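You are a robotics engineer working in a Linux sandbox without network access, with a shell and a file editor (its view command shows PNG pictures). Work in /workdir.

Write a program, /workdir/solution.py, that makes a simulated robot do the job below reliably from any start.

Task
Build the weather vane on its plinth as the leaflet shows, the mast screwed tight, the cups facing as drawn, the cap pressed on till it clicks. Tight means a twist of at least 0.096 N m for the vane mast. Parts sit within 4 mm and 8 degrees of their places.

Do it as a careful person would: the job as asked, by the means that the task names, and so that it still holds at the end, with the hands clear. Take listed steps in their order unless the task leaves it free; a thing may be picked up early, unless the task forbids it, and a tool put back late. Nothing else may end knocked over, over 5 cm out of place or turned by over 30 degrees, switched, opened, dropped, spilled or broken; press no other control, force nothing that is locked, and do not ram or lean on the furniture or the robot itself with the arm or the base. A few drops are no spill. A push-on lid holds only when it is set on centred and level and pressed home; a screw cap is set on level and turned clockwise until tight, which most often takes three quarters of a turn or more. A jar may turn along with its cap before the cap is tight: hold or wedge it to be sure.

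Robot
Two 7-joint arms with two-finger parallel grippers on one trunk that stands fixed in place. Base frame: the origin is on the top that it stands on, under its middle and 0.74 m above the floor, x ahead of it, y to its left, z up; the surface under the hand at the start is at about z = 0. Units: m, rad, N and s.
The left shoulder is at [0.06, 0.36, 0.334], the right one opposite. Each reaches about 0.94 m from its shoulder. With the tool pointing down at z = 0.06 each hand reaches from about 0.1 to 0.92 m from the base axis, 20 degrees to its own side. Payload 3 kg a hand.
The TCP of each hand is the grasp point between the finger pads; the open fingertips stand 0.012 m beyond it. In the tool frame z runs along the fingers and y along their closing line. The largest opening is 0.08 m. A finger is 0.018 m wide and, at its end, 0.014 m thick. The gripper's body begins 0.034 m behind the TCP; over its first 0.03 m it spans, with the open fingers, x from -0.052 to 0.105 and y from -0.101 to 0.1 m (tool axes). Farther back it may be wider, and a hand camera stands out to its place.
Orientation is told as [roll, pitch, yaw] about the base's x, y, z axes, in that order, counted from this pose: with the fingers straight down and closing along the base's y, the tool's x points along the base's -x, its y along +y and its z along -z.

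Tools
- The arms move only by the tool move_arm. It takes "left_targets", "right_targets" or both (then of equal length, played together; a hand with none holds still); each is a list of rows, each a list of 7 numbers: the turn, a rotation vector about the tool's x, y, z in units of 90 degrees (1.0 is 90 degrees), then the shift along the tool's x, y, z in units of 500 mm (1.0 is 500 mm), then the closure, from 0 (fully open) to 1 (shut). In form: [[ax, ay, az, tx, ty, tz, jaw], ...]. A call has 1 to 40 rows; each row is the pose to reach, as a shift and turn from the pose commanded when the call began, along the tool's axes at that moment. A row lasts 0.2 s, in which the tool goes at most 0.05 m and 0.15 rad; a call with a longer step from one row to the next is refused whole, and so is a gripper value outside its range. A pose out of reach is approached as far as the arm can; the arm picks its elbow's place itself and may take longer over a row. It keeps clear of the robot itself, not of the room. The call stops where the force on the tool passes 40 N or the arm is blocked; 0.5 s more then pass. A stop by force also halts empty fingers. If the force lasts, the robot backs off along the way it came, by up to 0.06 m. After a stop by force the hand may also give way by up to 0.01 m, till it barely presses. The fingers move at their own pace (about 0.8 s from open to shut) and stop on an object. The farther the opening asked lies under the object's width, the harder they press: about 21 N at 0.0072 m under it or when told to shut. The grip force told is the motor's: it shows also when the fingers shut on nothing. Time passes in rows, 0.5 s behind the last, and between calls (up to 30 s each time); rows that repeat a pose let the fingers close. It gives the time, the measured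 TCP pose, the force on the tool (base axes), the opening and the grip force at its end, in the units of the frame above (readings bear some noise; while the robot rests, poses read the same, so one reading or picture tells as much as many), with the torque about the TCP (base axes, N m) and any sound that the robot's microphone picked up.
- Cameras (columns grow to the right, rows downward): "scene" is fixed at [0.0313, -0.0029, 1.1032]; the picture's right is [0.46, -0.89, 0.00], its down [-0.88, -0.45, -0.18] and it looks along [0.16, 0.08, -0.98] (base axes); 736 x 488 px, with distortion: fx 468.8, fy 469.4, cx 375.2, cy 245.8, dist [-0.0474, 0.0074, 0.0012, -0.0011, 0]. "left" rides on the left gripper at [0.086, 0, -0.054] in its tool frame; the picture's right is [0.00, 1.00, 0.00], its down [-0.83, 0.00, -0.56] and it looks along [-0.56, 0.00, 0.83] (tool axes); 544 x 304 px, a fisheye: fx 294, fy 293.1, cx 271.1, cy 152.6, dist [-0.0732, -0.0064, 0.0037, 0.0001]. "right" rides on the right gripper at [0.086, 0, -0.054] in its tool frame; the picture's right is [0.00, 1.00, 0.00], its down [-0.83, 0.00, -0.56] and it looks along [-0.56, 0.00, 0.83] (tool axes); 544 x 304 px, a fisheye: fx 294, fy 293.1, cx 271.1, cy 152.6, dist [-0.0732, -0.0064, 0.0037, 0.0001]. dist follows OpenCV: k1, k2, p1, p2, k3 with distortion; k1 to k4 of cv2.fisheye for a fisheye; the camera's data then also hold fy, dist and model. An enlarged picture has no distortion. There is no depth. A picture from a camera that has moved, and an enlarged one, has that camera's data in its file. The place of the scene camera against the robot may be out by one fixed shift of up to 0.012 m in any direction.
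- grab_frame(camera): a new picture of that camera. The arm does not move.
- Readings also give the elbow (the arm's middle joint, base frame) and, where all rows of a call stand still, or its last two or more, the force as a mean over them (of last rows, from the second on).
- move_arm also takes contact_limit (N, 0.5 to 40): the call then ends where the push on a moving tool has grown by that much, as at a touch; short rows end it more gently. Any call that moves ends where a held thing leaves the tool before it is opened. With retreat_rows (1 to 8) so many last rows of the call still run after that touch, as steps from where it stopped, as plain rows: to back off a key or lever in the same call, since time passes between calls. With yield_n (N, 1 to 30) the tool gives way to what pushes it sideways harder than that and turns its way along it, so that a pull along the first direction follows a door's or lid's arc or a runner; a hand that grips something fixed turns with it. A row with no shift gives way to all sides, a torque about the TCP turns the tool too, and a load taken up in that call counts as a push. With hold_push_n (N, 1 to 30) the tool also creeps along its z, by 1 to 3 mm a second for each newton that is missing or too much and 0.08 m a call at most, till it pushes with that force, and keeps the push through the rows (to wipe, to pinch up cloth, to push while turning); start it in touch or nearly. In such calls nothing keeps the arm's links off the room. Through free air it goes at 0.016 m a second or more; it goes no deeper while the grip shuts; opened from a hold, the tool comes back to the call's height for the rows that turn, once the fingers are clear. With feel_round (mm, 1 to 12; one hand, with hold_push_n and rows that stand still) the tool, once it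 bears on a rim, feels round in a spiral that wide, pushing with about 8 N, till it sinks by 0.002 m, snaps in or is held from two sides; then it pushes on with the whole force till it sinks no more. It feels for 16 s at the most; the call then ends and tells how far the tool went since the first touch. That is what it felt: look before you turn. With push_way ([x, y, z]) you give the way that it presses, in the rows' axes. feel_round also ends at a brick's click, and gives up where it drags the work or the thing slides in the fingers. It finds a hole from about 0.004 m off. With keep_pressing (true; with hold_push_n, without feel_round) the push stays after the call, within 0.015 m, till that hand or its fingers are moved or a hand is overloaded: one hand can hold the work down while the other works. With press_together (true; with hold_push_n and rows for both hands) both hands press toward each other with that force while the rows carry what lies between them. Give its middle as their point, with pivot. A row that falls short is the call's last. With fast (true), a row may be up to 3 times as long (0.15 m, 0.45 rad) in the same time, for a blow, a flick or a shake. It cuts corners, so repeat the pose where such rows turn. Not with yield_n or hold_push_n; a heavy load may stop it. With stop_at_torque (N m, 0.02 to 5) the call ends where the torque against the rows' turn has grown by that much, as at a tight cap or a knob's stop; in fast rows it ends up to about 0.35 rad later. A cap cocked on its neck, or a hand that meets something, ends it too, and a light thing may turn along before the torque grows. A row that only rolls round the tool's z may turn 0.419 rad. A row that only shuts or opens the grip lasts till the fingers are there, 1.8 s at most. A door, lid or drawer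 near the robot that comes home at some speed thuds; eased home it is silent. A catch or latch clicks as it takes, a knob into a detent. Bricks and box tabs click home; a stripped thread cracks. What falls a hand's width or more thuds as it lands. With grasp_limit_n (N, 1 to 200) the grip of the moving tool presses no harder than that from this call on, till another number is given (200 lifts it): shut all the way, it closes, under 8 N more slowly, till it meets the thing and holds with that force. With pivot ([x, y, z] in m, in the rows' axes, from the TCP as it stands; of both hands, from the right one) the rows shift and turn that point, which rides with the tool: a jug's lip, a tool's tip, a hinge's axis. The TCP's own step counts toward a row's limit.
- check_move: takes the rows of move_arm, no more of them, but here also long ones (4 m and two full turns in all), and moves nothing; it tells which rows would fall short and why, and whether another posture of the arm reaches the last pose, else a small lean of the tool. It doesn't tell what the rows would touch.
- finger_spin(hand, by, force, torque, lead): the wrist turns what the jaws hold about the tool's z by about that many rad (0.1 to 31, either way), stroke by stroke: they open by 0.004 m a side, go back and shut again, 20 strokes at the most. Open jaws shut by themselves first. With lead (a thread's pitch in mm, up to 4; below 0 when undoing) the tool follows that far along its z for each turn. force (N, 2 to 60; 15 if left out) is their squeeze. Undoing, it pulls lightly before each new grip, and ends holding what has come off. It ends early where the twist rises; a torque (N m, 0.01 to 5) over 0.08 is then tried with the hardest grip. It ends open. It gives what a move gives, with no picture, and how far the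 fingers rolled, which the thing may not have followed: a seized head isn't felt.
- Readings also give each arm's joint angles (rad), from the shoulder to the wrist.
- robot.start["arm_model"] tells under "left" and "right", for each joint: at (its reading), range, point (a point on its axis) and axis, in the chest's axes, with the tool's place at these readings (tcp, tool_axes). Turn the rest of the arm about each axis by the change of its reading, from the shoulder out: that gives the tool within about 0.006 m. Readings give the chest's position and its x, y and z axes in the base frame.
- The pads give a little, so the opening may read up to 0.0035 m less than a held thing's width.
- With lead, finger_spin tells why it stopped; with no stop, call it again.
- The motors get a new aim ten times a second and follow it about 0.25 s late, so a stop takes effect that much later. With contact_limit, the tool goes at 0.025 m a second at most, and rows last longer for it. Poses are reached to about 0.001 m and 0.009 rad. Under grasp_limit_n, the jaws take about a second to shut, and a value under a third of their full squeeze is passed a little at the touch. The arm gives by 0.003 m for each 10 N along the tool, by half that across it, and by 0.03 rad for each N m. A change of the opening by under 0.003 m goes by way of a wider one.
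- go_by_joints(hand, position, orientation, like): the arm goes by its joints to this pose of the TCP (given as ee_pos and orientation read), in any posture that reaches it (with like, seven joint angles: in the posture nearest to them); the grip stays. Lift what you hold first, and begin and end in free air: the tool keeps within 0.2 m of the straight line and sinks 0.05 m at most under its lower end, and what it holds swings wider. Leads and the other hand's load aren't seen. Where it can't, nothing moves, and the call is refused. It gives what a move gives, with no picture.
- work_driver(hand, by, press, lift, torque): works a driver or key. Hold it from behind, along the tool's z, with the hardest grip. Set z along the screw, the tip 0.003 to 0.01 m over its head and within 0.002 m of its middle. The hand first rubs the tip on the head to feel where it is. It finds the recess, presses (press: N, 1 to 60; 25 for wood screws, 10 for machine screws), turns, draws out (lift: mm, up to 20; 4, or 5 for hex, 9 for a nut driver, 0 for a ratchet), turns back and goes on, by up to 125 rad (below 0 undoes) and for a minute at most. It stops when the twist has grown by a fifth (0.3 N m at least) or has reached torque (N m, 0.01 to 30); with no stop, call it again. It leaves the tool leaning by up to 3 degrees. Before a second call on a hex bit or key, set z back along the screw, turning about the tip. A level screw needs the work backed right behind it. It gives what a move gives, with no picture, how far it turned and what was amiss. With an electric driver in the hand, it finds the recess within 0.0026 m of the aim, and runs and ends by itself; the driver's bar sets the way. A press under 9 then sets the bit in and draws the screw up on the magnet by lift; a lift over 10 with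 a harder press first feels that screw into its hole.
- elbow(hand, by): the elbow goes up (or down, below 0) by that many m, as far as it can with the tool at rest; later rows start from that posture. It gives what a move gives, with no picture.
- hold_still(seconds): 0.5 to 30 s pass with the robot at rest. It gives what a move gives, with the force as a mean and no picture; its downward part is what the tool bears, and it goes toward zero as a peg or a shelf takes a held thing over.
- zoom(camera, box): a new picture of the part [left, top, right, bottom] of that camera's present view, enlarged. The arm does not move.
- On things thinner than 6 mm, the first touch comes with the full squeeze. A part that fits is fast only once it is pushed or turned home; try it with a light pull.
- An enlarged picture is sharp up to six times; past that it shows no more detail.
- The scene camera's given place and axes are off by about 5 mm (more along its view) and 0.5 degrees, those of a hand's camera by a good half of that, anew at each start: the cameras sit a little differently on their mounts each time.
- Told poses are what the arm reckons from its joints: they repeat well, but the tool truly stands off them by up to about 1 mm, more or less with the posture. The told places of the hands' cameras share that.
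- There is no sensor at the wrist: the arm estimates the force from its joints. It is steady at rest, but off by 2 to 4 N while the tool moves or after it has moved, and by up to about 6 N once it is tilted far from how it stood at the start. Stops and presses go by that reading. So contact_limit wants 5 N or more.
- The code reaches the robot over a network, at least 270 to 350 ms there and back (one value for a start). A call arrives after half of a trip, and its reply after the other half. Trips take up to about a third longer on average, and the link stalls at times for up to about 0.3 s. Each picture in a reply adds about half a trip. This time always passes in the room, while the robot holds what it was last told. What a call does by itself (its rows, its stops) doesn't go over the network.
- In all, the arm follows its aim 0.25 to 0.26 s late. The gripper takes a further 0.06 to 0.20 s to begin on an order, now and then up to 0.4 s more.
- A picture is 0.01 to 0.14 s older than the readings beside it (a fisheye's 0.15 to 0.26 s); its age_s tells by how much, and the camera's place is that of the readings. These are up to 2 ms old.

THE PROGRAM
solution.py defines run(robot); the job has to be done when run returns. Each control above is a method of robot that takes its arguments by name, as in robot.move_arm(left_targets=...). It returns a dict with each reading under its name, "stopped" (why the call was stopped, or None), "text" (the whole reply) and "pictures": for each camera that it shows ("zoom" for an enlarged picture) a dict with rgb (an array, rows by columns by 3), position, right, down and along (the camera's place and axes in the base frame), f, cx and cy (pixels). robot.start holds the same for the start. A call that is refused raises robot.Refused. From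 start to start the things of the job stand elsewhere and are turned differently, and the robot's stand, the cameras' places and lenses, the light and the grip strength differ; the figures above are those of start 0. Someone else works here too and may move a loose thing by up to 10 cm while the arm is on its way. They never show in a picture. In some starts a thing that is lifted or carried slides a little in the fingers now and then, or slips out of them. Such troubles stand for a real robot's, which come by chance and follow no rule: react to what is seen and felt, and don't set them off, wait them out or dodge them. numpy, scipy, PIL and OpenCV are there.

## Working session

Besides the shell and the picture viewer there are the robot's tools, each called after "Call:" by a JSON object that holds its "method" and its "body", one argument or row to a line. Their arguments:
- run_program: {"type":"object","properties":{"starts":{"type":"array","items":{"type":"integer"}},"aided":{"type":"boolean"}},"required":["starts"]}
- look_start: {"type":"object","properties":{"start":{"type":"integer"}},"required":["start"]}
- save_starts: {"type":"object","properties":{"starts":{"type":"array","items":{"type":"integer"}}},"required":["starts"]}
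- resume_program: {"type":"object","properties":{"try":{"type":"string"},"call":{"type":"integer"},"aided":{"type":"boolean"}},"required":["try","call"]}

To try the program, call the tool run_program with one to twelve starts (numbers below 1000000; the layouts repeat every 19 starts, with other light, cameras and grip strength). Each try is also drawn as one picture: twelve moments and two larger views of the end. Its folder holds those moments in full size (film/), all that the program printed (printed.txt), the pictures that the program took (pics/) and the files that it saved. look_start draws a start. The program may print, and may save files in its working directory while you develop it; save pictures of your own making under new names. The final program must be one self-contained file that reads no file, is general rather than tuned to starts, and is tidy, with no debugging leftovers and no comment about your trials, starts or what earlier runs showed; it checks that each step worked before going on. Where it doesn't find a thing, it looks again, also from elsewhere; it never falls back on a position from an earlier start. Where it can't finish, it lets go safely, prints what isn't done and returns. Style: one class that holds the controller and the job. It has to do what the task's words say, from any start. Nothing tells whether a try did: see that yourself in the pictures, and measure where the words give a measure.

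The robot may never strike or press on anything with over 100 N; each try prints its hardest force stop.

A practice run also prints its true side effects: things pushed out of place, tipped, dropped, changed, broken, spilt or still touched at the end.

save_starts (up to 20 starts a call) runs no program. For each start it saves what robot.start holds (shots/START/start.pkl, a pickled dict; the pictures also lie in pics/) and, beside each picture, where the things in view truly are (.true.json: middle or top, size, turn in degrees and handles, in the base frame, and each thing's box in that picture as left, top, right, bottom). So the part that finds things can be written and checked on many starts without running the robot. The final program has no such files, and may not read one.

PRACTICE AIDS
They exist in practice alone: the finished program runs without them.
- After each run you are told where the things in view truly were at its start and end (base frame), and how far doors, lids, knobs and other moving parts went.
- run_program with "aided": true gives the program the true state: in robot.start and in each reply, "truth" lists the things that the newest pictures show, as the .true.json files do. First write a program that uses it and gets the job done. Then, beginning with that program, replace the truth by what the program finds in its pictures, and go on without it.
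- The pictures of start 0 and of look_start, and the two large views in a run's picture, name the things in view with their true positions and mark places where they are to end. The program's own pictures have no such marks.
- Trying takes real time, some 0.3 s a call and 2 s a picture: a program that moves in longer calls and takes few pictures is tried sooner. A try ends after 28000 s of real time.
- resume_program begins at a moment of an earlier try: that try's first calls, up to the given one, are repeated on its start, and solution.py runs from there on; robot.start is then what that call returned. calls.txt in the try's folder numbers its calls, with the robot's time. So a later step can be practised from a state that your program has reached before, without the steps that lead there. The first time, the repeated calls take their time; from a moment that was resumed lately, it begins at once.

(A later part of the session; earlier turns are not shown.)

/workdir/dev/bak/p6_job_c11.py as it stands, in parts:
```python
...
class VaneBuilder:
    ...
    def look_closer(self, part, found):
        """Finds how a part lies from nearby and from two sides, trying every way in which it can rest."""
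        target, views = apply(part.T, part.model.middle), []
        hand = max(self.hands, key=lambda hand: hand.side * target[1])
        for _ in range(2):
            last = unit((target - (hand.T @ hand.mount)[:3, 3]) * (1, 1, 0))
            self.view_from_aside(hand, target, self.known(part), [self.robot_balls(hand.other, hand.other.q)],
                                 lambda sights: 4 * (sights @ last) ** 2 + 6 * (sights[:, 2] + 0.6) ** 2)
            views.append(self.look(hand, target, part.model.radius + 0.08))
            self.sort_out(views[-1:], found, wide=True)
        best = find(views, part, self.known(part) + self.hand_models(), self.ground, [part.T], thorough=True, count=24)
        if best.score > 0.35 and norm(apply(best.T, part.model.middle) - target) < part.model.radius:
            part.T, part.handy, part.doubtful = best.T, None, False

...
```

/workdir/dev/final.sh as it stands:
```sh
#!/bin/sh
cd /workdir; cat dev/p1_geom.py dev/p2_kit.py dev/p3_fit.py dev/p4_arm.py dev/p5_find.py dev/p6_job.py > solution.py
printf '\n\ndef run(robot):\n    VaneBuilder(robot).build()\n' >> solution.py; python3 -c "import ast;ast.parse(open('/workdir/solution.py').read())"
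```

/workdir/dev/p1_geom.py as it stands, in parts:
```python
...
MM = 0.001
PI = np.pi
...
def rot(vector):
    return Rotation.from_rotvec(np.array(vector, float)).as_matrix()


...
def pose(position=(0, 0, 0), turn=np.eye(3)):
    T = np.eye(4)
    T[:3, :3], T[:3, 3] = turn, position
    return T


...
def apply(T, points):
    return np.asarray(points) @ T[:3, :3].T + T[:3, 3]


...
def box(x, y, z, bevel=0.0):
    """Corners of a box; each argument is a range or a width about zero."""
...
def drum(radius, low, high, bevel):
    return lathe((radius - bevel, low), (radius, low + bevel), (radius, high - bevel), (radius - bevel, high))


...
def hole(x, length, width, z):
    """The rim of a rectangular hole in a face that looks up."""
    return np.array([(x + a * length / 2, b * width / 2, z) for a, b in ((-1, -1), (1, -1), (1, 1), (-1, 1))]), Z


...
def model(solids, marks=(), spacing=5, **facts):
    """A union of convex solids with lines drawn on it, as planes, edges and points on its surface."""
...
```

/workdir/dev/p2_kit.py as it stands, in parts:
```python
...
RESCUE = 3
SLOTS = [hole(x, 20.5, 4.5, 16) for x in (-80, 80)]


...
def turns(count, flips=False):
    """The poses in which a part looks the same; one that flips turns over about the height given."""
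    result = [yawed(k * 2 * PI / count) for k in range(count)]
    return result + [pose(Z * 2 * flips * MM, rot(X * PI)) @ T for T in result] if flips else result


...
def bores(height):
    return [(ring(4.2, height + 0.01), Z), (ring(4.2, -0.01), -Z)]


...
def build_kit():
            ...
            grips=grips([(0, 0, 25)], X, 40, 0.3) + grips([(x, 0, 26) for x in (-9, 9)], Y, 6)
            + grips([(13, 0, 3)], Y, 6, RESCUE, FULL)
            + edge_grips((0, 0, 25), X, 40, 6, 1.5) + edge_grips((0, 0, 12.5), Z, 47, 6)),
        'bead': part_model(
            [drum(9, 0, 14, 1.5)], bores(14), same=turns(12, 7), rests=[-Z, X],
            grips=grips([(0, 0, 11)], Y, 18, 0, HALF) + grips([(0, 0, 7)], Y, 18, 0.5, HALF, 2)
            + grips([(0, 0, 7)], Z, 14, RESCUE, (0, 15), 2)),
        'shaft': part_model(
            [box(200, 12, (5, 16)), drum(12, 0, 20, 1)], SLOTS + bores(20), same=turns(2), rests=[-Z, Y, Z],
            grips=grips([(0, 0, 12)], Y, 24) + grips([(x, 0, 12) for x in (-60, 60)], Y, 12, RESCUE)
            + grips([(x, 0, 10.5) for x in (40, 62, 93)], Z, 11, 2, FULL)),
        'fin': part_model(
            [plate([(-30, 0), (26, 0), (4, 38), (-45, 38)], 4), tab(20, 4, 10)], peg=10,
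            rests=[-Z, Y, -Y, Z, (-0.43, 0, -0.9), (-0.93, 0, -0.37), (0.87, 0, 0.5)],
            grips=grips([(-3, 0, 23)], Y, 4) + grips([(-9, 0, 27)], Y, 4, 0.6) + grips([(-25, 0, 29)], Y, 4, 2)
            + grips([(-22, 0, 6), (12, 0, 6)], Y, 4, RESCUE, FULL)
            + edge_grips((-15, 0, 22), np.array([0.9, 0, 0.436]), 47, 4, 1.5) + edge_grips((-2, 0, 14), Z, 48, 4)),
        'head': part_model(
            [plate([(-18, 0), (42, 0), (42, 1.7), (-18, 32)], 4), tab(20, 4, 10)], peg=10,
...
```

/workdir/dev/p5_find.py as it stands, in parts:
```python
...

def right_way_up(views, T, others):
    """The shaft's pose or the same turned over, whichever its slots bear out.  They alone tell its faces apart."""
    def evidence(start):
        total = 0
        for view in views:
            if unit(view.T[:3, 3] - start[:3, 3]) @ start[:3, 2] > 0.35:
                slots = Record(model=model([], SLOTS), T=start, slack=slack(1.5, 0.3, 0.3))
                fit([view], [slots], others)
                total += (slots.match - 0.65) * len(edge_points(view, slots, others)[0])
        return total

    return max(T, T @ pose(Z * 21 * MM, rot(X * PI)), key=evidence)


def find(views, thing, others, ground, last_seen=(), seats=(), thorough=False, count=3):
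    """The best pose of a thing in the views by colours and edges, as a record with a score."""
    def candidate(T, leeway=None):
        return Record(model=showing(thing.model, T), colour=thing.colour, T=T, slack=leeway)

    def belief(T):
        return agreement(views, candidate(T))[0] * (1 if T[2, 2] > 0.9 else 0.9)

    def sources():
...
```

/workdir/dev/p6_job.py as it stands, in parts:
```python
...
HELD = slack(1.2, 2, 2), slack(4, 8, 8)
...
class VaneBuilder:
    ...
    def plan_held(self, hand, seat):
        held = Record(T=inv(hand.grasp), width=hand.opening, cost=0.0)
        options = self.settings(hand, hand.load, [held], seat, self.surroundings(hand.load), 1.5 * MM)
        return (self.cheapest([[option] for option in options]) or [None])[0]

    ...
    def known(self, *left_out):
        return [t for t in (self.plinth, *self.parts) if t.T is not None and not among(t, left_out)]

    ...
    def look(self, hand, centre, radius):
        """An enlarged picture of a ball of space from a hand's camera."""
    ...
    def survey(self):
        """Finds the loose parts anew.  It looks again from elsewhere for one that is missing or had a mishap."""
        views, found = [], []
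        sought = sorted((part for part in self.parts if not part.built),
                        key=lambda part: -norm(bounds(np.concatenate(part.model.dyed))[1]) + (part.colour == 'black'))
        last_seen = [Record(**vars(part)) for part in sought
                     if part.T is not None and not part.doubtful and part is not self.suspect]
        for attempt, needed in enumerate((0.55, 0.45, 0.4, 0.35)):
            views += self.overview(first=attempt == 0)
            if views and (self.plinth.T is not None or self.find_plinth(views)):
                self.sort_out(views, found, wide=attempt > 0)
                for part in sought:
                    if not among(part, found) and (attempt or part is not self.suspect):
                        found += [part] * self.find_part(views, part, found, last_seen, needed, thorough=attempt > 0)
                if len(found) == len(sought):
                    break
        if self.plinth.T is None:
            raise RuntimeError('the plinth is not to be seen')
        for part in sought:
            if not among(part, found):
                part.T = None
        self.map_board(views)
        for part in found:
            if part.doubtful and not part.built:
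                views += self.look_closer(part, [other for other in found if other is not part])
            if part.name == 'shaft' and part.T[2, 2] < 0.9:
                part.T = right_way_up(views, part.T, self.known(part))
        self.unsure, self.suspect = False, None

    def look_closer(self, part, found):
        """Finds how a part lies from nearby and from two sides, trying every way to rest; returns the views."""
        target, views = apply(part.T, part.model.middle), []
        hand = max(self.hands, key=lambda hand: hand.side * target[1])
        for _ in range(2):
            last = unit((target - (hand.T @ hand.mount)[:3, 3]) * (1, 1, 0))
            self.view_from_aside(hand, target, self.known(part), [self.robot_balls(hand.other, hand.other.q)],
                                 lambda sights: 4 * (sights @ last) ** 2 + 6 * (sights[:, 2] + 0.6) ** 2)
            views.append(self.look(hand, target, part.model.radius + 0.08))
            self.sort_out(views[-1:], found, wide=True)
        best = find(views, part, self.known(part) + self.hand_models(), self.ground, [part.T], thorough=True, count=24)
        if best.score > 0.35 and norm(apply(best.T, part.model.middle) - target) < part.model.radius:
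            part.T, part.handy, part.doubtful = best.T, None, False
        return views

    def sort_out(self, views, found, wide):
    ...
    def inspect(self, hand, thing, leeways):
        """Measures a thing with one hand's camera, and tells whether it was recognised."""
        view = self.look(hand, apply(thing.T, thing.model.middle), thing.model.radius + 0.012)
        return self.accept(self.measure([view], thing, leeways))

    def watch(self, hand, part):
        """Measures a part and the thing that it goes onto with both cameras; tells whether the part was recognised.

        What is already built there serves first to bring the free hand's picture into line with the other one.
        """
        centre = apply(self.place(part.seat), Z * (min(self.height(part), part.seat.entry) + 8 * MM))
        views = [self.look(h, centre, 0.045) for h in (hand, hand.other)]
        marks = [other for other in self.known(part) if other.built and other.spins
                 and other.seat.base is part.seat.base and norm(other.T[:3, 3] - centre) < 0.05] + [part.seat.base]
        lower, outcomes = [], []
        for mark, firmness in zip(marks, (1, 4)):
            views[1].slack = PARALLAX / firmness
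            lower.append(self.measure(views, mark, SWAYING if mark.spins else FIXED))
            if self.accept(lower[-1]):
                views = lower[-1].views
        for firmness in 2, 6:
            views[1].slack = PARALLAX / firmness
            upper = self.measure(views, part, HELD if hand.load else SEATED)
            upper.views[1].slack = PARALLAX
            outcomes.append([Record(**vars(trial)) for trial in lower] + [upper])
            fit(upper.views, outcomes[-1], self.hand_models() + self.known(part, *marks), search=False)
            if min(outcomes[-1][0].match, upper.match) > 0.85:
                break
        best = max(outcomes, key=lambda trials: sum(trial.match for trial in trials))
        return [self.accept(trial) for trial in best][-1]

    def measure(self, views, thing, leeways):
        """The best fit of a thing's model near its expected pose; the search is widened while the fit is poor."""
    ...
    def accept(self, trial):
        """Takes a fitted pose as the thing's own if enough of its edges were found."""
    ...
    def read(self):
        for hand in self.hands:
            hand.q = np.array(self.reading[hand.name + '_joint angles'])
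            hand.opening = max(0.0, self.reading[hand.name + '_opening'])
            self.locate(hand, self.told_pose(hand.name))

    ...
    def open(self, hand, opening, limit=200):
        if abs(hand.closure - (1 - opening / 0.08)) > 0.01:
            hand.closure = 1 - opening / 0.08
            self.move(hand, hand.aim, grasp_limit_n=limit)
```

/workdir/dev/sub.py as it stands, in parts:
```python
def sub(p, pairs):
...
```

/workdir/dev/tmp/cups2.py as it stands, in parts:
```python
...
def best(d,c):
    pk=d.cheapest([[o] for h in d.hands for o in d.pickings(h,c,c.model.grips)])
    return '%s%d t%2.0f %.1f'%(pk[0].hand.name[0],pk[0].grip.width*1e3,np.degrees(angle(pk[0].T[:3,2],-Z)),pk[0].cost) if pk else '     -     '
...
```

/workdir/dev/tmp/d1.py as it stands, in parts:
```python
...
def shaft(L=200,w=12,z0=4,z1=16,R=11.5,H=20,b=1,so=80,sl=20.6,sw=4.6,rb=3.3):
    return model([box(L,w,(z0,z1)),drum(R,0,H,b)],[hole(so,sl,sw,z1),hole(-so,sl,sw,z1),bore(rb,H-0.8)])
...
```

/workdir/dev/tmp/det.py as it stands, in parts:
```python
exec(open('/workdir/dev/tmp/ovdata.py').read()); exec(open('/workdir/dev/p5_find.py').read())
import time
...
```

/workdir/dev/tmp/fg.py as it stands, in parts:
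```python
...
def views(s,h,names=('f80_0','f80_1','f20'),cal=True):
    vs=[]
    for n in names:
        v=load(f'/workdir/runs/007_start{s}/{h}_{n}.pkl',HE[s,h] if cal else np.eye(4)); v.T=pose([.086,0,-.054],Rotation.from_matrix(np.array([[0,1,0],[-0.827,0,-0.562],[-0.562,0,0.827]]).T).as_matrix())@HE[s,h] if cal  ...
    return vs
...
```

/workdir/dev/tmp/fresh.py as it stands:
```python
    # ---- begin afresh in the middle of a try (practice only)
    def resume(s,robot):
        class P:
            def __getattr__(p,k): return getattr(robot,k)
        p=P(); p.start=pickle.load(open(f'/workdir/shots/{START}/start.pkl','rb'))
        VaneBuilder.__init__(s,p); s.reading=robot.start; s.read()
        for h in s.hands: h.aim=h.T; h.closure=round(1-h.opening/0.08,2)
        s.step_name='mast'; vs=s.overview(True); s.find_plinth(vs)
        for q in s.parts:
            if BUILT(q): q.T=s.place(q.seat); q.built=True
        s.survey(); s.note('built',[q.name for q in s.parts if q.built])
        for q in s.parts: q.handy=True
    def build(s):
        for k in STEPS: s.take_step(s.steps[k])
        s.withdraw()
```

```bash
cd /workdir && sed -n 1,420p dev/p6_job.py
```

```text
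# ----------------------------------------------------------------------------------------------------- the job

TOOL_DOWN = np.diag([-1.0, 1.0, -1.0])
COMPASS = ('red', 'green', 'blue', 'yellow')  # north, west, south, east: anticlockwise from above
SPINDLE_TIP = 192 * MM
APPROACH = 0.06
SWEEP = PI / 6
PITCH = 1.0 * MM
PLATES = ('tile', 'fin', 'head')
CORNERS = box(2, 2, 2)

# How far a thing may be off from where it is expected: as a rule, and after a mishap.
RESTING = slack(3, 0.4, 5, 1), slack(6, 6, 12, 3), slack(6, 14, 14, 6)
HELD = slack(1.2, 2, 2), slack(4, 8, 8)
SEATED = slack(1, 1.5, 2, 1.5), slack(2, 4, 8, 4), slack(4, 10, 12, 9)
SWAYING = slack(0.8, 2.5, 1.2), slack(1, 4, 2), slack(1, 4, 7)
FIXED = slack(1, 0.3, 1), slack(2, 0.8, 2, 1.5)
# How far the two hands' cameras may disagree.
PARALLAX = slack(1, 0.14, 0.14)
# How a held part may have slid: down by so much, and round the closing line by so much.
SLIDES = [(0.012, 0), (0.024, 0)] + [(0.003, way * turn) for turn in (0.3, 0.6, 0.9, 1.2) for way in (1, -1)]


def make_thing(name, colour, base=None, place=(0, 0, 0), yaw=0.0, entry=None, proud=0):
    """A thing of the kit with its seat on another one.

    It first meets that one `entry` above the seat, and stays `proud` of it until it is screwed or pressed home.
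    """
    m, local = KIT[name], yawed(yaw, np.array(place) * MM)
    seat = Record(base=base, local=local, entry=entry or m.peg or SPINDLE_TIP - local[2, 3], proud=proud * MM,
                  rough=False)
    return Record(name=name, colour=colour, model=m, seat=seat, spins=name in ('shaft', 'cross'), built=base is None,
                  T=None, doubtful=False, handy=None, spot=None, lay=None)


def leaflet(plinth):
    """The steps of the leaflet.  Each is a list of parts, which may go on in any order."""
    quarters = [k * PI / 2 for k in range(4)]
    mast = make_thing('mast', 'wood', plinth, entry=11.2 * MM, proud=4)
    shaft = make_thing('shaft', 'wood', mast, (0, 0, 98.5), -PI / 2)
    cross = make_thing('cross', 'wood', mast, (0, 0, 160.5))
    return [[mast],
            [make_thing('tile', colour, plinth, rot(Z * way) @ (53, 0, 0), way + PI / 2)
             for way, colour in zip(quarters, COMPASS)],
            [make_thing('bead', 'white', mast, (0, 0, 84.5))],
            [shaft],
            [make_thing('fin', 'blue', shaft, (-80, 0, 16)), make_thing('head', 'red', shaft, (80, 0, 16))],
            [make_thing('spacer', 'black', mast, (0, 0, 118.5))],
            [cross],
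            [make_thing('cup', colour, cross, rot(Z * way) @ (66, 0, 10), way - PI / 2)
             for way, colour in zip(quarters, ('white', 'white', 'white', 'red'))],
            [make_thing('cap', 'black', mast, (0, 0, 184.3), proud=1)]]


def among(thing, things):
    return any(thing is other for other in things)


def levelled(T):
    return yawed(heading(T[:3, 0]), T[:3, 3])


class VaneBuilder:
    """The controller and the job.  A move that goes wrong raises RuntimeError, and the step is taken up again."""

    def __init__(self, robot):
        self.robot, self.reading = robot, robot.start
        self.hands = [self.make_hand('left', 1), self.make_hand('right', -1)]
        self.hands[0].other, self.hands[1].other = self.hands[::-1]
        self.plinth = make_thing('plinth', 'brown')
        self.steps = leaflet(self.plinth)
        self.parts = [part for step in self.steps for part in step]
        self.board = Record(model=BOARD, T=pose((0.3, 0, 0.02)), built=True)
        self.walls = np.array([0.72, 0.53])
        self.stand = as_balls([(-0.01, 0, z) for z in np.arange(0, 1, 0.04)] + [(0.04, 0, 0.04)], 0.06)
        self.fixtures, self.free, self.pins = self.stand, np.zeros((0, 3)), None
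        self.unsure, self.clicked, self.tried, self.suspect = True, False, None, None
        self.failures, self.mishaps, self.screwed = [], 0, 0.0
        self.random = np.random.default_rng(0)
        self.read()

    def make_hand(self, name, side):
        start = self.robot.start
        picture = start['pictures'][name]
        hand = Record(name=name, side=side, arm=make_arm(start['arm_model'][name], np.array(start['chest position'])),
                      lens=picture, aim=self.told_pose(name), closure=0.0, load=None, grasp=None, trail=[],
                      refused=[], work=None, square=False, calibrated=False)
        hand.mount = hand.told_mount = inv(hand.aim) @ camera_pose(picture)
        hand.rest = pose((0.36, 0.38 * side, 0.52), TOOL_DOWN @ rot(Y * 0.25))
        hand.rest_q = inverse(hand.arm, hand.rest)[0][0]
        return hand

    @property
    def floor(self):
        return 0.03 if self.plinth.T is None else self.plinth.T[2, 3] - PLINTH_HEIGHT

    def ground(self, points):
        """The height of the table, the board or the plinth under each point."""
        if self.plinth.T is None:
            return self.floor
        return (self.floor + PLINTH_HEIGHT * lies_over(self.plinth, points)
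                - BOARD_HEIGHT * ~lies_over(self.board, points))

    def place(self, seat):
        """The pose of a seat, also of one on a part that is still to be built in."""
        return (seat.base.T if seat.base.built else self.place(seat.base.seat)) @ seat.local

    def goal(self, seat):
        """The pose of a seat, as if what it is on did not lean."""
        T = self.place(seat)
        return pose(T[:3, 3], (levelled(T @ inv(seat.local)) @ seat.local)[:3, :3])

    # ------------------------------------------------------------------------------------------------- the steps

    def build(self):
        """Takes the leaflet's steps, and then sees once more to the arrow and the rotor, which turn freely."""
        steps = self.steps + [step for step in self.steps if step[0].seat.base.spins]
        try:
            while steps:
                self.take_step(steps[0])
                del steps[0]
        except (RuntimeError, self.robot.Refused) as trouble:
            print(f'Stopped, as {trouble}.')
        self.withdraw()
        left = [f'the {part.colour} {part.name}' for part in self.parts if not part.built]
        left += [f'facing the {part.name}' for part in self.parts if part.built and abs(self.askew(part)) > 0.05]
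        left += [f'checking the {step[0].name}' for step in steps[:1] if all(part.built for part in step)]
        print(f'Not done: {", ".join(left)}.' if left else 'The weather vane is built.')

    def take_step(self, step):
        self.failures, self.mishaps = [], 0
        self.unsure |= any(part.T is None or part.doubtful for part in self.parts if not part.built)
        for _ in range(100):
            try:
                if self.advance(step):
                    return
            except (RuntimeError, self.robot.Refused) as trouble:
                self.mishaps += 1 if self.tried else 4
                if self.mishaps > 14 + 2 * len(step):
                    raise
                print(f'Trying again, as {trouble}.')
                if self.tried:
                    self.failures.append((self.tried.hand, self.tried.q))
                    self.suspect = self.tried.part
                self.unsure = True
        raise RuntimeError('the step makes no headway')

    def advance(self, step):
        """Makes the next move of a step, and tells whether that ended it."""
        self.tried = None
        for hand in self.hands:
            self.back_off(hand)
        holder = next((hand for hand in self.hands if hand.load), None)
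        waiting = [part for part in step if not part.built]
        if holder:
            self.deliver(holder, among(holder.load, waiting))
        elif self.unsure:
            self.survey()
        elif waiting:
            self.pick(self.next_pick(waiting))
        else:
            finish = {'mast': self.tighten, 'fin': self.true_up, 'cup': self.true_up, 'cap': self.press_home}
            if step[0].name in finish:
                finish[step[0].name](*step)
            return True
        return False

    def next_pick(self, waiting):
        """A way to take a part that will be hard to get at later, else one of the step, else one in its way."""
        loose = [part for part in self.parts if not part.built and part.T is not None]
        later = [part for part in loose if part.name not in PLATES and not among(part, waiting)]
        waiting = [part for part in waiting if part.T is not None]
        for part in later:
            if part.handy is None:
                part.handy = self.will_be_handy(part, part.T)
        plans = itertools.chain((self.plan_aside(part) for part in later if not part.handy),
                                (self.plan(part, part.seat, self.surroundings(part), spare)
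                                 for spare in (4.5 * MM, 2.5 * MM) for part in waiting),
                                (self.plan_aside(part, anyhow) for anyhow in (False, True) for part in waiting),
                                (self.plan_aside(part) for part in loose for other in waiting
                                 if part is not other and norm((part.T - other.T)[:3, 3]) < 0.12))
        plan = next(filter(None, plans), None)
        if not plan:
            raise RuntimeError('no part of it can be reached' if waiting else 'a part is not to be seen')
        return plan[0]

    def deliver(self, hand, due):
        """Sets the held part into its seat if it is due and the grip suits; else stands it on the board."""
        part = hand.load
        self.inspect(hand, part, HELD)
        option = self.plan_held(hand, part.seat) if due and not part.spot else None
        if option:
            self.set_in(option)
        else:
            self.set_aside(hand)

    def withdraw(self):
        """Puts down what a hand still holds, and takes both hands clear."""
        for hand in sorted(self.hands * 2, key=lambda hand: hand.load is None):
            try:
                self.back_off(hand)
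                if hand.load:
                    self.set_aside(hand)
                self.travel(hand, hand.rest, hand.rest_q)
            except (RuntimeError, self.robot.Refused) as trouble:
                print(f'The {hand.name} hand is not clear yet, as {trouble}.')

    # ---------------------------------------------------------------------------------------------- handling parts

    def go_to(self, option):
        """Takes the hand to where an option begins."""
        hand, self.tried = option.hand, option
        self.make_room(option)
        if not hand.load:
            self.open(hand, option.opening)
        self.travel(hand, option.start, option.start_q)
        hand.work = option
        if option.seat:
            hand.grasp = hand.grasp @ inv(option.same)
            self.read()

    def reach_for(self, option, leeways):
        """Takes a close look at the part, then brings the fingers to it.  By a flat one they feel for the ground."""
        hand, part, expected = option.hand, option.part, option.part.T
        self.go_to(option)
        if not self.inspect(hand, part, leeways):
            raise RuntimeError(f'the {part.name} is not where it was')
        if gap_between(part.model, expected, part.T) > 0.015:
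            raise RuntimeError(f'the {part.name} has moved')
        T = part.T @ inv(expected) @ option.T
        room = self.headroom(T, hand_model(round(option.opening / MM)).boxes)
        if np.ptp(part.model.corners @ part.T[2, :3]) > 0.012:
            self.move(hand, shifted(T, Z * max(0, 0.7 * MM - room)), pace=8 * MM)
            if norm((hand.T - hand.aim)[:3, 3]) > 4 * MM:
                raise RuntimeError(f'the fingers met something by the {part.name}')
        else:
            self.move(hand, shifted(T, Z * (5 * MM - room)), pace=8 * MM)
            self.move(hand, shifted(T, -Z * (4 * MM + room)), pace=0.7 * MM, contact_limit=7)
            self.move(hand, shifted(hand.aim, Z * 0.5 * MM))

    def pick(self, option):
        hand, part = option.hand, option.part
        self.reach_for(option, RESTING)
        self.open(hand, 0)
        if not max(2 * MM, option.grip.width - 8 * MM) < hand.opening < option.grip.width + 2.5 * MM:
            raise RuntimeError(f'the fingers missed the {part.name}')
        hand.load, hand.grasp, part.lay = part, inv(hand.T) @ part.T, part.T
        hand.square = part.name != 'cup' and abs(option.grip.T[2, 1]) < 0.01
        self.clicked = False
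        self.move(hand, shifted(hand.aim, Z * 0.012), shifted(hand.aim, Z * 0.05), pace=0.01)
        hand.work = None

    def holding(self, hand, T):
        """The pose of the tool that holds its part at T."""
        tool = T @ inv(hand.grasp)
        if norm(rotvec((inv(tool) @ hand.T)[:3, :3])) > 0.25:
            raise RuntimeError(f'the {hand.load.name} has slid in the fingers')
        return tool

    def let_go(self, hand):
        """Opens the fingers and draws them back."""
        hand.load = None
        self.open(hand, hand.work.opening)
        back = -hand.aim[:3, 2]
        self.move(hand, shifted(hand.aim, 0.01 * back), shifted(hand.aim, APPROACH * back), pace=0.015)
        hand.work = None

    def back_off(self, hand):
        """Takes a hand whose work was broken off straight up into free air."""
        option, hand.work = hand.work, None
        if option:
            if not hand.load:
                self.open(hand, option.opening)
            rise = max(option.start[2, 3], option.T[2, 3] + 0.04) - hand.T[2, 3]
            if rise > 0:
                self.move(hand, shifted(hand.aim, Z * rise), pace=8 * MM)

    def set_aside(self, hand):
        """Stands the held part where it will be handy, else on any free spot; at worst as it lay or as it hangs."""
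        part = hand.load
        spots = itertools.chain(self.spots(part), self.spots(part, anyhow=True),
                                self.spots(part, anyhow=True, makeshifts=[-part.lay[2, :3], hand.grasp[2, :3]]))
        option = next(filter(None, (self.plan_held(hand, spot) for spot in spots)), None)
        part.spot = part.handy = None
        if not option:
            raise RuntimeError(f'there is no place for the {part.name}')
        self.go_to(option)
        self.inspect(hand, part, HELD)
        T = self.holding(hand, option.own)
        self.move(hand, shifted(T, Z * 0.012), pace=0.015)
        self.move(hand, shifted(T, -Z * 1.5 * MM), pace=MM, contact_limit=8)
        self.move(hand, shifted(hand.T, Z * 0.8 * MM))  # a part that is let go under load tips over
        part.T = option.own
        self.let_go(hand)
        if not self.inspect(hand, part, RESTING):
            raise RuntimeError(f'the {part.name} did not stay where it was put')

    def set_in(self, option):
        """Sets the held part into its seat, watched by the other hand, and sees that it stays there."""
        hand, part, seat = option.hand, option.part, option.seat
        self.go_to(option)
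        self.post_watcher(option)
        self.find_hole(hand, part)
        rest = max(option.drop, seat.proud)
        for beyond in 1.5 * MM, 3 * MM, 4.5 * MM:
            level = (self.unloaded(seat.base) @ seat.local)[2, 3] + rest
            reach = max(0, (hand.aim @ hand.grasp)[2, 3] - level + beyond)
            self.move(hand, shifted(hand.aim, -Z * reach), pace=max(1.5 * MM, reach / 20), contact_limit=10)
            self.watch(hand, part)
            if self.height(part) < rest + 2.5 * MM:
                break
        else:
            raise RuntimeError(f'the {part.name} sticks on its way in')
        self.turn_true(hand, seat.base)
        self.let_go(hand)
        self.check_seated(hand, part, seat.proud)

    def check_seated(self, hand, part, proud=0.0):
        part.T, part.built = shifted(self.place(part.seat), Z * proud), True
        part.built = self.watch(hand, part) and self.sits(part)
        if not part.built:
            raise RuntimeError(f'the {part.name} does not sit right')

    def find_hole(self, hand, part):
        """Pecks at the seat, correcting after each peck and spiralling out, until the part's tip is in."""
        entry, tip, lag = part.seat.entry, -Z * part.model.peg, np.zeros(3)
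        for peck in range(20):
            if not self.watch(hand, part):
                raise RuntimeError(f'the {part.name} is not to be seen at its seat')
            if self.height(part) < entry - 2 * MM:
                return
            lag += (apply(hand.aim @ hand.grasp, tip) - apply(part.T, tip) - lag) * (0.5, 0.5, 0)
            spiral = 0.4 * MM * np.sqrt(max(0, peck - 2)) * rot(Z * 2.4 * peck)[:, 0]
            aim = self.holding(hand, shifted(self.goal(part.seat), Z * entry + lag + spiral))
            above = shifted(aim, Z * 6 * MM)
            if peck:
                lift = shifted(hand.aim, Z * (above - hand.aim)[2, 3])
                self.move(hand, lift, above, above, shifted(aim, -Z * 3.5 * MM), pace=2.5 * MM)
            else:
                self.move(hand, shifted(aim, Z * 0.012), above, pace=5 * MM)
        raise RuntimeError(f'the {part.name} does not go in')

    def height(self, part):
        return (inv(self.place(part.seat)) @ part.T)[2, 3]

    def sits(self, part):
        off = inv(self.place(part.seat)) @ part.T
        for same in part.model.same:
            T = off @ same
            error = angle(T[:3, 2], Z) if len(part.model.same) >= 12 else norm(rotvec(T[:3, :3]))
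            if error < 0.11 and norm(T[:3, 3] - Z * np.clip(T[2, 3], 0, part.seat.proud)) < 3.5 * MM:
                return True
        return False

    def askew(self, base):
        """How far the arrow or the rotor has to turn to face as drawn."""
        return wrap(heading(self.place(base.seat)[:3, 0]) - heading(base.T[:3, 0])) if base.spins else 0

    def turn_true(self, hand, base):
        """Turns the arrow or the rotor to face as drawn, by the part that the hand holds in it."""
        turn = np.clip(self.askew(base), -0.35, 0.35)
        if abs(turn) > 0.015:
            self.swing(hand, base.T[:3, 3], turn)
            self.carry(base, twisted(base.T, np.append(np.zeros(5), turn), base.T[:3, 3]))

    def swing(self, hand, point, turn):
        """Turns the tool about the upright through a point."""
        twists = np.linspace(0, (0, 0, 0, 0, 0, turn), 2 + int(abs(turn) / 0.04))[1:]
        self.move(hand, *(twisted(hand.aim, twist, point) for twist in twists), pace=8 * MM)

    def true_up(self, *parts):
        """Sees that the arrow or the rotor, with these parts in it, faces as drawn."""
        base = parts[0].seat.base
        if abs(self.askew(base)) > 0.024 + 0.01 * self.mishaps:
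            option = self.best_way(parts, lambda part: [grip for grip in part.model.grips if grip.cost < RESCUE])
            self.reach_for(option, SEATED)
            self.post_watcher(option)
            self.open(option.hand, 0)
            self.watch(option.hand, option.part)
            self.turn_true(option.hand, base)
            self.let_go(option.hand)
            self.check_seated(option.hand, option.part)
            if abs(self.askew(base)) > 0.024:
                raise RuntimeError(f'the {base.name} does not face as drawn')

    def best_way(self, parts, grips_of, roll=0):
        """The best way to bring a hand to one of some built parts; `roll` weighs room for the wrist to turn."""
        options = [option for hand, part in itertools.product(self.hands, parts)
                   for option in self.pickings(hand, part, grips_of(part), self.surroundings(part))]
        for option in options:
            option.cost += roll * (option.q[6] - (option.hand.arm.low[6] + option.hand.arm.high[6]) / 2) ** 2
        plan = self.cheapest([[option] for option in options])
        if not plan:
            raise RuntimeError(f'the {parts[0].name} is out of reach')
        return plan[0]

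    def tighten(self, mast):
        """Spins the mast down by its spindle, then turns it tight by the post, which gives the fingers more hold."""
        self.spin_down(mast)
        option = self.plan_sweep(mast)
        hand = option.hand
        self.reach_for(option, SEATED)
        for stroke in range(4):
            if stroke:
                self.swing(hand, mast.T[:3, 3], SWEEP)
            self.open(hand, 0, limit=28)
            self.swing(hand, mast.T[:3, 3], -SWEEP)
            self.open(hand, option.opening)
        self.let_go(hand)
        self.post_watcher(option)
        self.check_seated(hand, mast)
        if self.height(mast) > 1.8 * MM:
            self.screwed = mast.seat.proud - self.height(mast) - MM
            raise RuntimeError('the mast is not screwed home')
        mast.T = self.place(mast.seat)

    def spin_down(self, mast):
        """Spins the mast till it is down by its thread's length and resists, or till the fingers slip on it."""
```

```bash
cd /workdir && python3 - <<'EOF'
exec(open('/workdir/dev/sub.py').read())
sub('p2_kit.py', [
("SLOTS = [hole(x, 20.5, 4.5, 16) for x in (-80, 80)]\n", ""),
("""            [box(200, 12, (5, 16)), drum(12, 0, 20, 1)], SLOTS + bores(20), same=turns(2), rests=[-Z, Y, Z],
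""", """            [box(200, 12, (5, 16)), drum(12, 0, 20, 1)],
            [hole(80, 20.5, 4.5, 16), hole(-80, 20.5, 4.5, 16)] + bores(20), same=turns(2), rests=[-Z, Y, Z],
"""),
])
s = open('/workdir/dev/p5_find.py').read()
a = s.index('def right_way_up'); b = s.index('def find(views')
open('/workdir/dev/p5_find.py','w').write(s[:a] + s[b:])
sub('p6_job.py', [
("""                views += self.look_closer(part, [other for other in found if other is not part])
            if part.name == 'shaft' and part.T[2, 2] < 0.9:
                part.T = right_way_up(views, part.T, self.known(part))
""", """                self.look_closer(part, [other for other in found if other is not part])
"""),
('''"""Finds how a part lies from nearby and from two sides, trying every way to rest; returns the views."""''',
 '''"""Finds how a part lies from nearby and from two sides, trying every way in which it can rest."""'''),
("""            part.T, part.handy, part.doubtful = best.T, None, False
        return views
""", """            part.T, part.handy, part.doubtful = best.T, None, False
"""),
("""        self.inspect(hand, part, HELD)
        option = self.plan_held(hand, part.seat) if due and not part.spot else None
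""", """        self.inspect(hand, part, HELD)
        if part.name == 'shaft' and abs(part.lay[2, 2]) < 0.5:
            self.tell_faces(hand, part)
        option = self.plan_held(hand, part.seat) if due and not part.spot else None
"""),
('''    def watch(self, hand, part):
''', '''    def tell_faces(self, hand, shaft):
        """Sees which way up the hand holds a shaft that lay on its side: its bar is nearer to the top of its hub."""
        view, trials = self.look(hand, apply(shaft.T, shaft.model.middle), shaft.model.radius + 0.012), []
        for _ in range(2):
            shaft.T = shaft.T @ pose(Z * 20 * MM, rot(X * PI))
            trials.append(self.measure([view], shaft, HELD))
        self.accept(max(trials, key=lambda trial: trial.match))

    def watch(self, hand, part):
'''),
])
EOF
diff dev/bak/p6_job_c11.py dev/p6_job.py; cat dev/tmp/cfg.py; cat dev/mk.sh; cat dev/final.sh; grep -n "look_closer" -A8 dev/harness.py | head -40
```

```text
192a193,194
>         if part.name == 'shaft' and abs(part.lay[2, 2]) < 0.5:
>             self.tell_faces(hand, part)
910a913,920
>     def tell_faces(self, hand, shaft):
>         """Sees which way up the hand holds a shaft that lay on its side: its bar is nearer to the top of its hub."""
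>         view, trials = self.look(hand, apply(shaft.T, shaft.model.middle), shaft.model.radius + 0.012), []
>         for _ in range(2):
>             shaft.T = shaft.T @ pose(Z * 20 * MM, rot(X * PI))
>             trials.append(self.measure([view], shaft, HELD))
>         self.accept(max(trials, key=lambda trial: trial.match))
> 
939c949
<         trials, best = self.trials(thing, leeways), None
---
>         trials, best = self.trials(thing, leeways, thing.model.mimics if len(views) > 1 else ()), None
942c952
<             if best and best.score > 0.93 - 2.6 * trial.handicap:
---
>             if best and best.score > trial.enough:
950,951c960,961
<     def trials(self, thing, leeways):
<         """The poses from which to fit a thing's model, the likeliest first."""
---
>     def trials(self, thing, leeways, mimics):
>         """The poses from which to fit a thing's model, the likeliest first, each with the score that spares it."""
962c972,975
<             slid = [(twisted(T, np.append(-Z * drop, line * turn), pad), leeways[-1], 0.12) for drop, turn in SLIDES]
---
>             slid = [twisted(T, np.append(-Z * drop, line * turn), pad) for drop, turn in SLIDES]
>         starts = [(T, leeway, 0.04 * k, 0.93 - 0.104 * k) for k, leeway in enumerate(leeways)]
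>         starts += [(T @ mimic, leeways[1], 0.2, 0.7) for mimic in mimics]
>         starts += [(start, leeways[-1], 0.12, 0.62) for start in slid]
964,965c977
<                        handicap=handicap)
<                 for start, leeway, handicap in [(T, leeway, 0.04 * k) for k, leeway in enumerate(leeways)] + slid]
---
>                        handicap=handicap, enough=enough) for start, leeway, handicap, enough in starts]
972a985
>                 trial.holder.square &= abs(trial.holder.grasp[1, 2]) < 0.5
START=118; STEPS=[3]; BUILT=lambda q: q.name in("mast","tile","bead")
#!/bin/sh
# usage: mk.sh [extra fragments appended to class Dev]
cd /workdir; cat dev/p1_geom.py dev/p2_kit.py dev/p3_fit.py dev/p4_arm.py $(ls dev/p5_*.py 2>/dev/null) dev/p6_job.py dev/harness.py "$@" > solution.py
printf '\n\ndef run(robot):\n    Dev(robot).build()\n' >> solution.py; python3 -c "import ast;ast.parse(open('/workdir/solution.py').read())"
#!/bin/sh
cd /workdir; cat dev/p1_geom.py dev/p2_kit.py dev/p3_fit.py dev/p4_arm.py dev/p5_find.py dev/p6_job.py > solution.py
printf '\n\ndef run(robot):\n    VaneBuilder(robot).build()\n' >> solution.py; python3 -c "import ast;ast.parse(open('/workdir/solution.py').read())"
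111:    def look_closer(s,part,found):
112:        s.closer=[]; T=part.T; c=time.process_time(); super().look_closer(part,found); vs,s.closer=s.closer,None
113-        s.note('   CLOSER',part.colour,part.name,show_T(part),f'moved {gap_between(part.model,T,part.T)/MM:.0f} cpu{time.process_time()-c:.0f}',s.against(part),views=vs,things=[part]); return vs
114-    closer=None
115-    def look(s,*a):
116-        v=super().look(*a)
117-        if s.closer is not None: s.closer.append(v)
118-        return v
119-    def go_to(s,o):
120-        s.note('option',o.part.colour,o.part.name,o.hand.name,'to',o.seat and getattr(o.seat.base,'name','board'),f"w{o.grip.width/MM:.0f} tilt{np.degrees(angle(o.T[:3,2],-Z)):.0f} cost{o.cost:.1f} drop{o.drop/MM:.0f}",'at',(o.T[:3,3]/MM).round())
```

```bash
cd /workdir && sh dev/mk.sh dev/tmp/fresh.py dev/tmp/cfg.py
```

```text
(no output)
```

Call:
{"method": "resume_program", "body": {
  "try": "029_start118",
  "call": 277,
  "aided": true
}}

```text
start 118: the program ran to its end; ended at 848 s after 89 calls; force stops 0; side effects: none; picture: runs/033_start118/film.png
truly, at the start (base frame, m): north tile middle [0.245, 0.265, 0.044], turned 0.0 degrees; east tile middle [0.245, 0.165, 0.044], turned 0.0 degrees; south tile middle [0.245, 0.315, 0.044], turned 0.0 degrees; west tile middle [0.245, 0.215, 0.044], turned 0.0 degrees; bearing bead middle [0.47, 0.07, 0.026], turned -90.0 degrees; arrow shaft middle [0.455, 0.255, 0.029], turned -90.0 degrees; arrow head middle [0.36, 0.173, 0.041], turned -90.0 degrees; tail fin middle [0.36, 0.315, 0.044], turned -90.0 degrees; spacer tube middle [0.47, 0.005, 0.04], turned -90.0 degrees; rotor cross middle [0.405, -0.295, 0.03], turned -45.0 degrees; wind cup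 middle [0.256, -0.263, 0.047], turned 61.0 degrees; wind cup middle [0.416, -0.069, 0.047], turned 64.0 degrees; wind cup middle [0.385, -0.148, 0.047], turned -138.0 degrees; wind cup middle [0.263, -0.334, 0.033], turned -7.0 degrees; vane mast middle [0.47, -0.14, 0.115], turned -90.0 degrees; spindle cap middle [0.47, -0.065, 0.028], turned -90.0 degrees
truly, at the end (base frame, m): north tile middle [0.358, -0.006, 0.056], turned -90.0 degrees; east tile middle [0.305, -0.058, 0.056], turned 0.0 degrees; south tile middle [0.252, -0.005, 0.056], turned -91.0 degrees; west tile middle [0.305, 0.048, 0.056], turned -1.0 degrees; bearing bead middle [0.305, -0.005, 0.136], turned -153.0 degrees; arrow shaft middle [0.305, -0.005, 0.153], turned 89.0 degrees; arrow head middle [0.36, 0.173, 0.041], turned -90.0 degrees; tail fin middle [0.36, 0.315, 0.044], turned -90.0 degrees; spacer tube middle [0.47, 0.005, 0.04], turned -90.0 degrees; rotor cross middle [0.405, -0.295, 0.03], turned -45.0 degrees; wind cup middle [0.256, -0.263, 0.047], turned 61.0 degrees; wind cup middle [0.416, -0.069, 0.047], turned 64.0 degrees; wind cup middle [0.385, -0.148, 0.047], turned -138.0 degrees; wind cup middle [0.313, -0.375, 0.033], turned 54.0 degrees; vane mast middle [0.305, -0.005, 0.14], turned -57.0 degrees; spindle cap middle [0.302, 0.356, 0.028], turned -104.0 degrees
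```

```bash
cd /workdir && cut -c1-220 runs/033_start118/log.txt | tail -40; cat runs/033_start118/printed.txt | tail -5
```

```text
 785.9     60 move l [0.4396, 0.1463, 0.0338] [-0.002, 0.272, -1.925] F [1.2, -0.2, -0.1] op 0.0286 0.0   
 787.3     61 move l [0.4395, 0.1462, 0.034] [-0.002, 0.272, -1.925] F [1.7, 0.0, -0.2] op 0.0105 25.0   
 789.4     62 move l [0.439, 0.1464, 0.0835] [-0.002, 0.272, -1.923] F [1.1, -0.2, -1.4] op 0.0105 24.8   
 789.4  == advance shaft call 62 load ['shaft', None] 
 789.4 #008 M shaft held m0.93 [453.3 184.6  80.7] y69.5 t89.9 d1.2/0 | err [-1.7 -0.4  0.7] true y-110 t90
 789.4  option wood shaft left to mast w10 tilt90 cost2.8 drop0 at [301.  38. 152.]
 793.1     65 go_b l [0.4397, 0.3054, 0.1699] [-0.213, 0.208, -1.95] F [1.3, -0.8, -2.9] op 0.0105 25.6  dq 0.00 
 797.3     66 go_b l [0.3011, 0.0383, 0.2712] [-1.573, 0.005, 1.304] F [2.4, 3.0, 1.4] op 0.0105 24.4  dq 0.06 
 800.1     67 go_b r [0.3805, -0.1241, 0.2582] [0.941, 0.043, 0.53] F [0.8, 0.0, 0.0] op 0.0796 0.0  dq 0.02 
 800.1  watcher right dist 0.25 way 99 down 36
 800.1 #009 M shaft held m0.91 [303.2  -3.3 270.1] y-89.9 t0.1 d0.7/1 off [ -1.    0.3 119.1] | err [-1.8  0.7 -0.9] true y90 t0
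 800.1  M shaft held m0.85 [303.2  -3.3 270.1] y-89.9 t0.1 d0.7/1 | err [-1.8  0.7 -0.9] true y90 t0
 800.1  M mast fix m0.76 [302.8  -4.  138.5] y-0.5 t0.1 d1.3/0 | err [-2.2  1.  -1.5] true y-57 t0
 800.1  M shaft held m0.89 [303.2  -3.3 270.1] y-89.9 t0.1 d306.1/165 | err [-1.8  0.7 -0.9] true y90 t0
 800.1  M shaft held m0.69 [303.2  -3.3 270.1] y-89.9 t0.1 d306.1/166 | err [-1.8  0.7 -0.9] true y90 t0
 803.5     70 move l [0.3012, 0.0381, 0.2511] [-1.573, 0.003, 1.295] F [3.1, 1.6, 1.9] op 0.0105 24.9   
 803.5 #010 M shaft held m0.76 [302.6  -3.4 249.8] y-90.5 t0.0 d0.3/0 off [-0.4 -0.5 98.8] | err [-2.4  0.6 -1.2] true y90 t0
 803.5  M shaft held m0.93 [302.6  -3.4 249.8] y-90.5 t0.0 d0.3/0 | err [-2.4  0.6 -1.2] true y90 t0
 803.5  M mast fix m0.78 [303.2  -3.7 138.5] y-0.5 t0.0 d0.4/0 | err [-1.8  1.3 -1.5] true y-57 t0
 807.4     73 move l [0.3014, 0.0379, 0.2417] [-1.573, 0.005, 1.295] F [1.8, 3.1, 2.3] op 0.0105 24.8   
 807.4 #011 M shaft held m0.79 [302.7  -3.5 240.7] y-89.8 t0.6 d0.1/1 off [ 0.  -1.  88.9] | err [-2.3  0.5 -1.3] true y90 t0
 807.4  M shaft held m0.95 [302.7  -3.5 240.7] y-89.8 t0.6 d0.1/1 | err [-2.3  0.5 -1.3] true y90 t0
 807.4  M mast fix m0.93 [303.5  -3.5 139.3] y-0.5 t0.1 d0.9/0 | err [-1.5  1.5 -0.7] true y-57 t0
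 814.1     76 move l [0.3014, 0.0376, 0.1521] [-1.576, 0.009, 1.295] F [2.3, 3.3, 6.5] op 0.0105 24.8 {'contact_limit': 10}  
 814.1 #012 M shaft held m0.94 [303.5  -3.8 151.4] y-90.5 t0.7 d0.5/1 off [-0.2  0.3 -1.4] | err [-1.5  1.2 -0.6] true y90 t1
 814.1  M shaft held m0.91 [303.5  -3.8 151.4] y-90.5 t0.7 d0.5/1 | err [-1.5  1.2 -0.6] true y90 t1
 814.1  M mast fix m0.78W [303.2  -4.1 140.3] y-0.4 t0.1 d1.2/0 | err [-1.8  0.9  0.3] true y-57 t0
 817.1     79 move l [0.3015, 0.0384, 0.1513] [-1.572, 0.002, 1.295] F [2.2, 1.9, 3.1] op 0.0224 0.2   
 819.0     80 move l [0.2438, 0.0546, 0.1507] [-1.572, 0.002, 1.295] F [3.6, 2.3, 1.1] op 0.0224 0.0   
 819.0 #013 M shaft seat m0.95 [303.2  -4.3 151.5] y-90.5 t0.1 d1.6/0 off [ 0.2  0.4 -1.5] | err [-1.8  0.7 -1.5] true y89 t0
 819.0  M shaft seat m0.94 [303.2  -4.3 151.5] y-90.5 t0.1 d1.6/0 | err [-1.8  0.7 -1.5] true y89 t0
 819.0  M mast fix m0.73 [302.8  -4.1 140.4] y-0.5 t0.2 d0.5/0 | err [-2.2  0.9  0.4] true y-57 t0
 819.0  == advance shaft call 82 load [None, None] 
 825.0     83 go_b r [0.3597, -0.3798, 0.52] [0.002, 0.251, -0.005] F [0.0, 0.7, -2.2] op 0.0796 0.0  dq 0.01 cpu 2.7
 837.6     84 go_b l [0.2514, 0.0627, 0.1826] [-1.606, -0.014, 1.285] F [2.6, 1.6, 0.3] op 0.0224 0.0  dq 0.04 cpu 11.2
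 840.4     85 go_b l [0.3861, 0.1539, 0.4117] [-1.478, -0.122, 1.185] F [2.2, 2.0, 0.4] op 0.0224 0.1  dq 0.04 
 844.8     86 go_b l [0.3605, 0.38, 0.5202] [0.002, 0.252, 0.0] F [0.0, 0.9, -0.9] op 0.0224 0.1  dq 0.01 
 845.9     87 go_b r [0.36, -0.3796, 0.5201] [0.002, 0.253, -0.003] F [0.7, 0.2, -1.4] op 0.0796 0.1  dq 0.01 
 847.1     88 go_b l [0.3607, 0.3802, 0.5201] [0.002, 0.252, -0.002] F [-0.1, 0.8, -1.5] op 0.0224 0.1  dq 0.01 
 848.3     89 go_b r [0.36, -0.3796, 0.5201] [0.002, 0.253, -0.003] F [0.6, 0.2, -1.5] op 0.0796 0.1  dq 0.01 
```

```bash
cd /workdir && sh dev/final.sh && cp solution.py dev/bak/solution_034.py && awk 'length>120' solution.py | wc -l && wc -l solution.py && grep -c "^class " solution.py && grep -n "^class \|open(\|truth\|print(" solution.py | cut -c1-140 && (python3 -m pyflakes solution.py 2>/dev/null; true)
```

```text
0
1874 solution.py
1
835:class VaneBuilder:
895:            print(f'Stopped, as {trouble}.')
900:        print(f'Not done: {", ".join(left)}.' if left else 'The weather vane is built.')
913:                print(f'Trying again, as {trouble}.')
980:                print(f'The {hand.name} hand is not clear yet, as {trouble}.')
989:            self.open(hand, option.opening)
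1018:        self.open(hand, 0)
1037:        self.open(hand, hand.work.opening)
1047:                self.open(hand, option.opening)
1152:            self.open(option.hand, 0)
1180:            self.open(hand, 0, limit=28)
1182:            self.open(hand, option.opening)
1213:        self.open(hand, 0)
1553:            self.open(hand, 0.08)
1773:        self.open(watcher, 0.08)
1867:    def open(self, hand, opening, limit=200):
```

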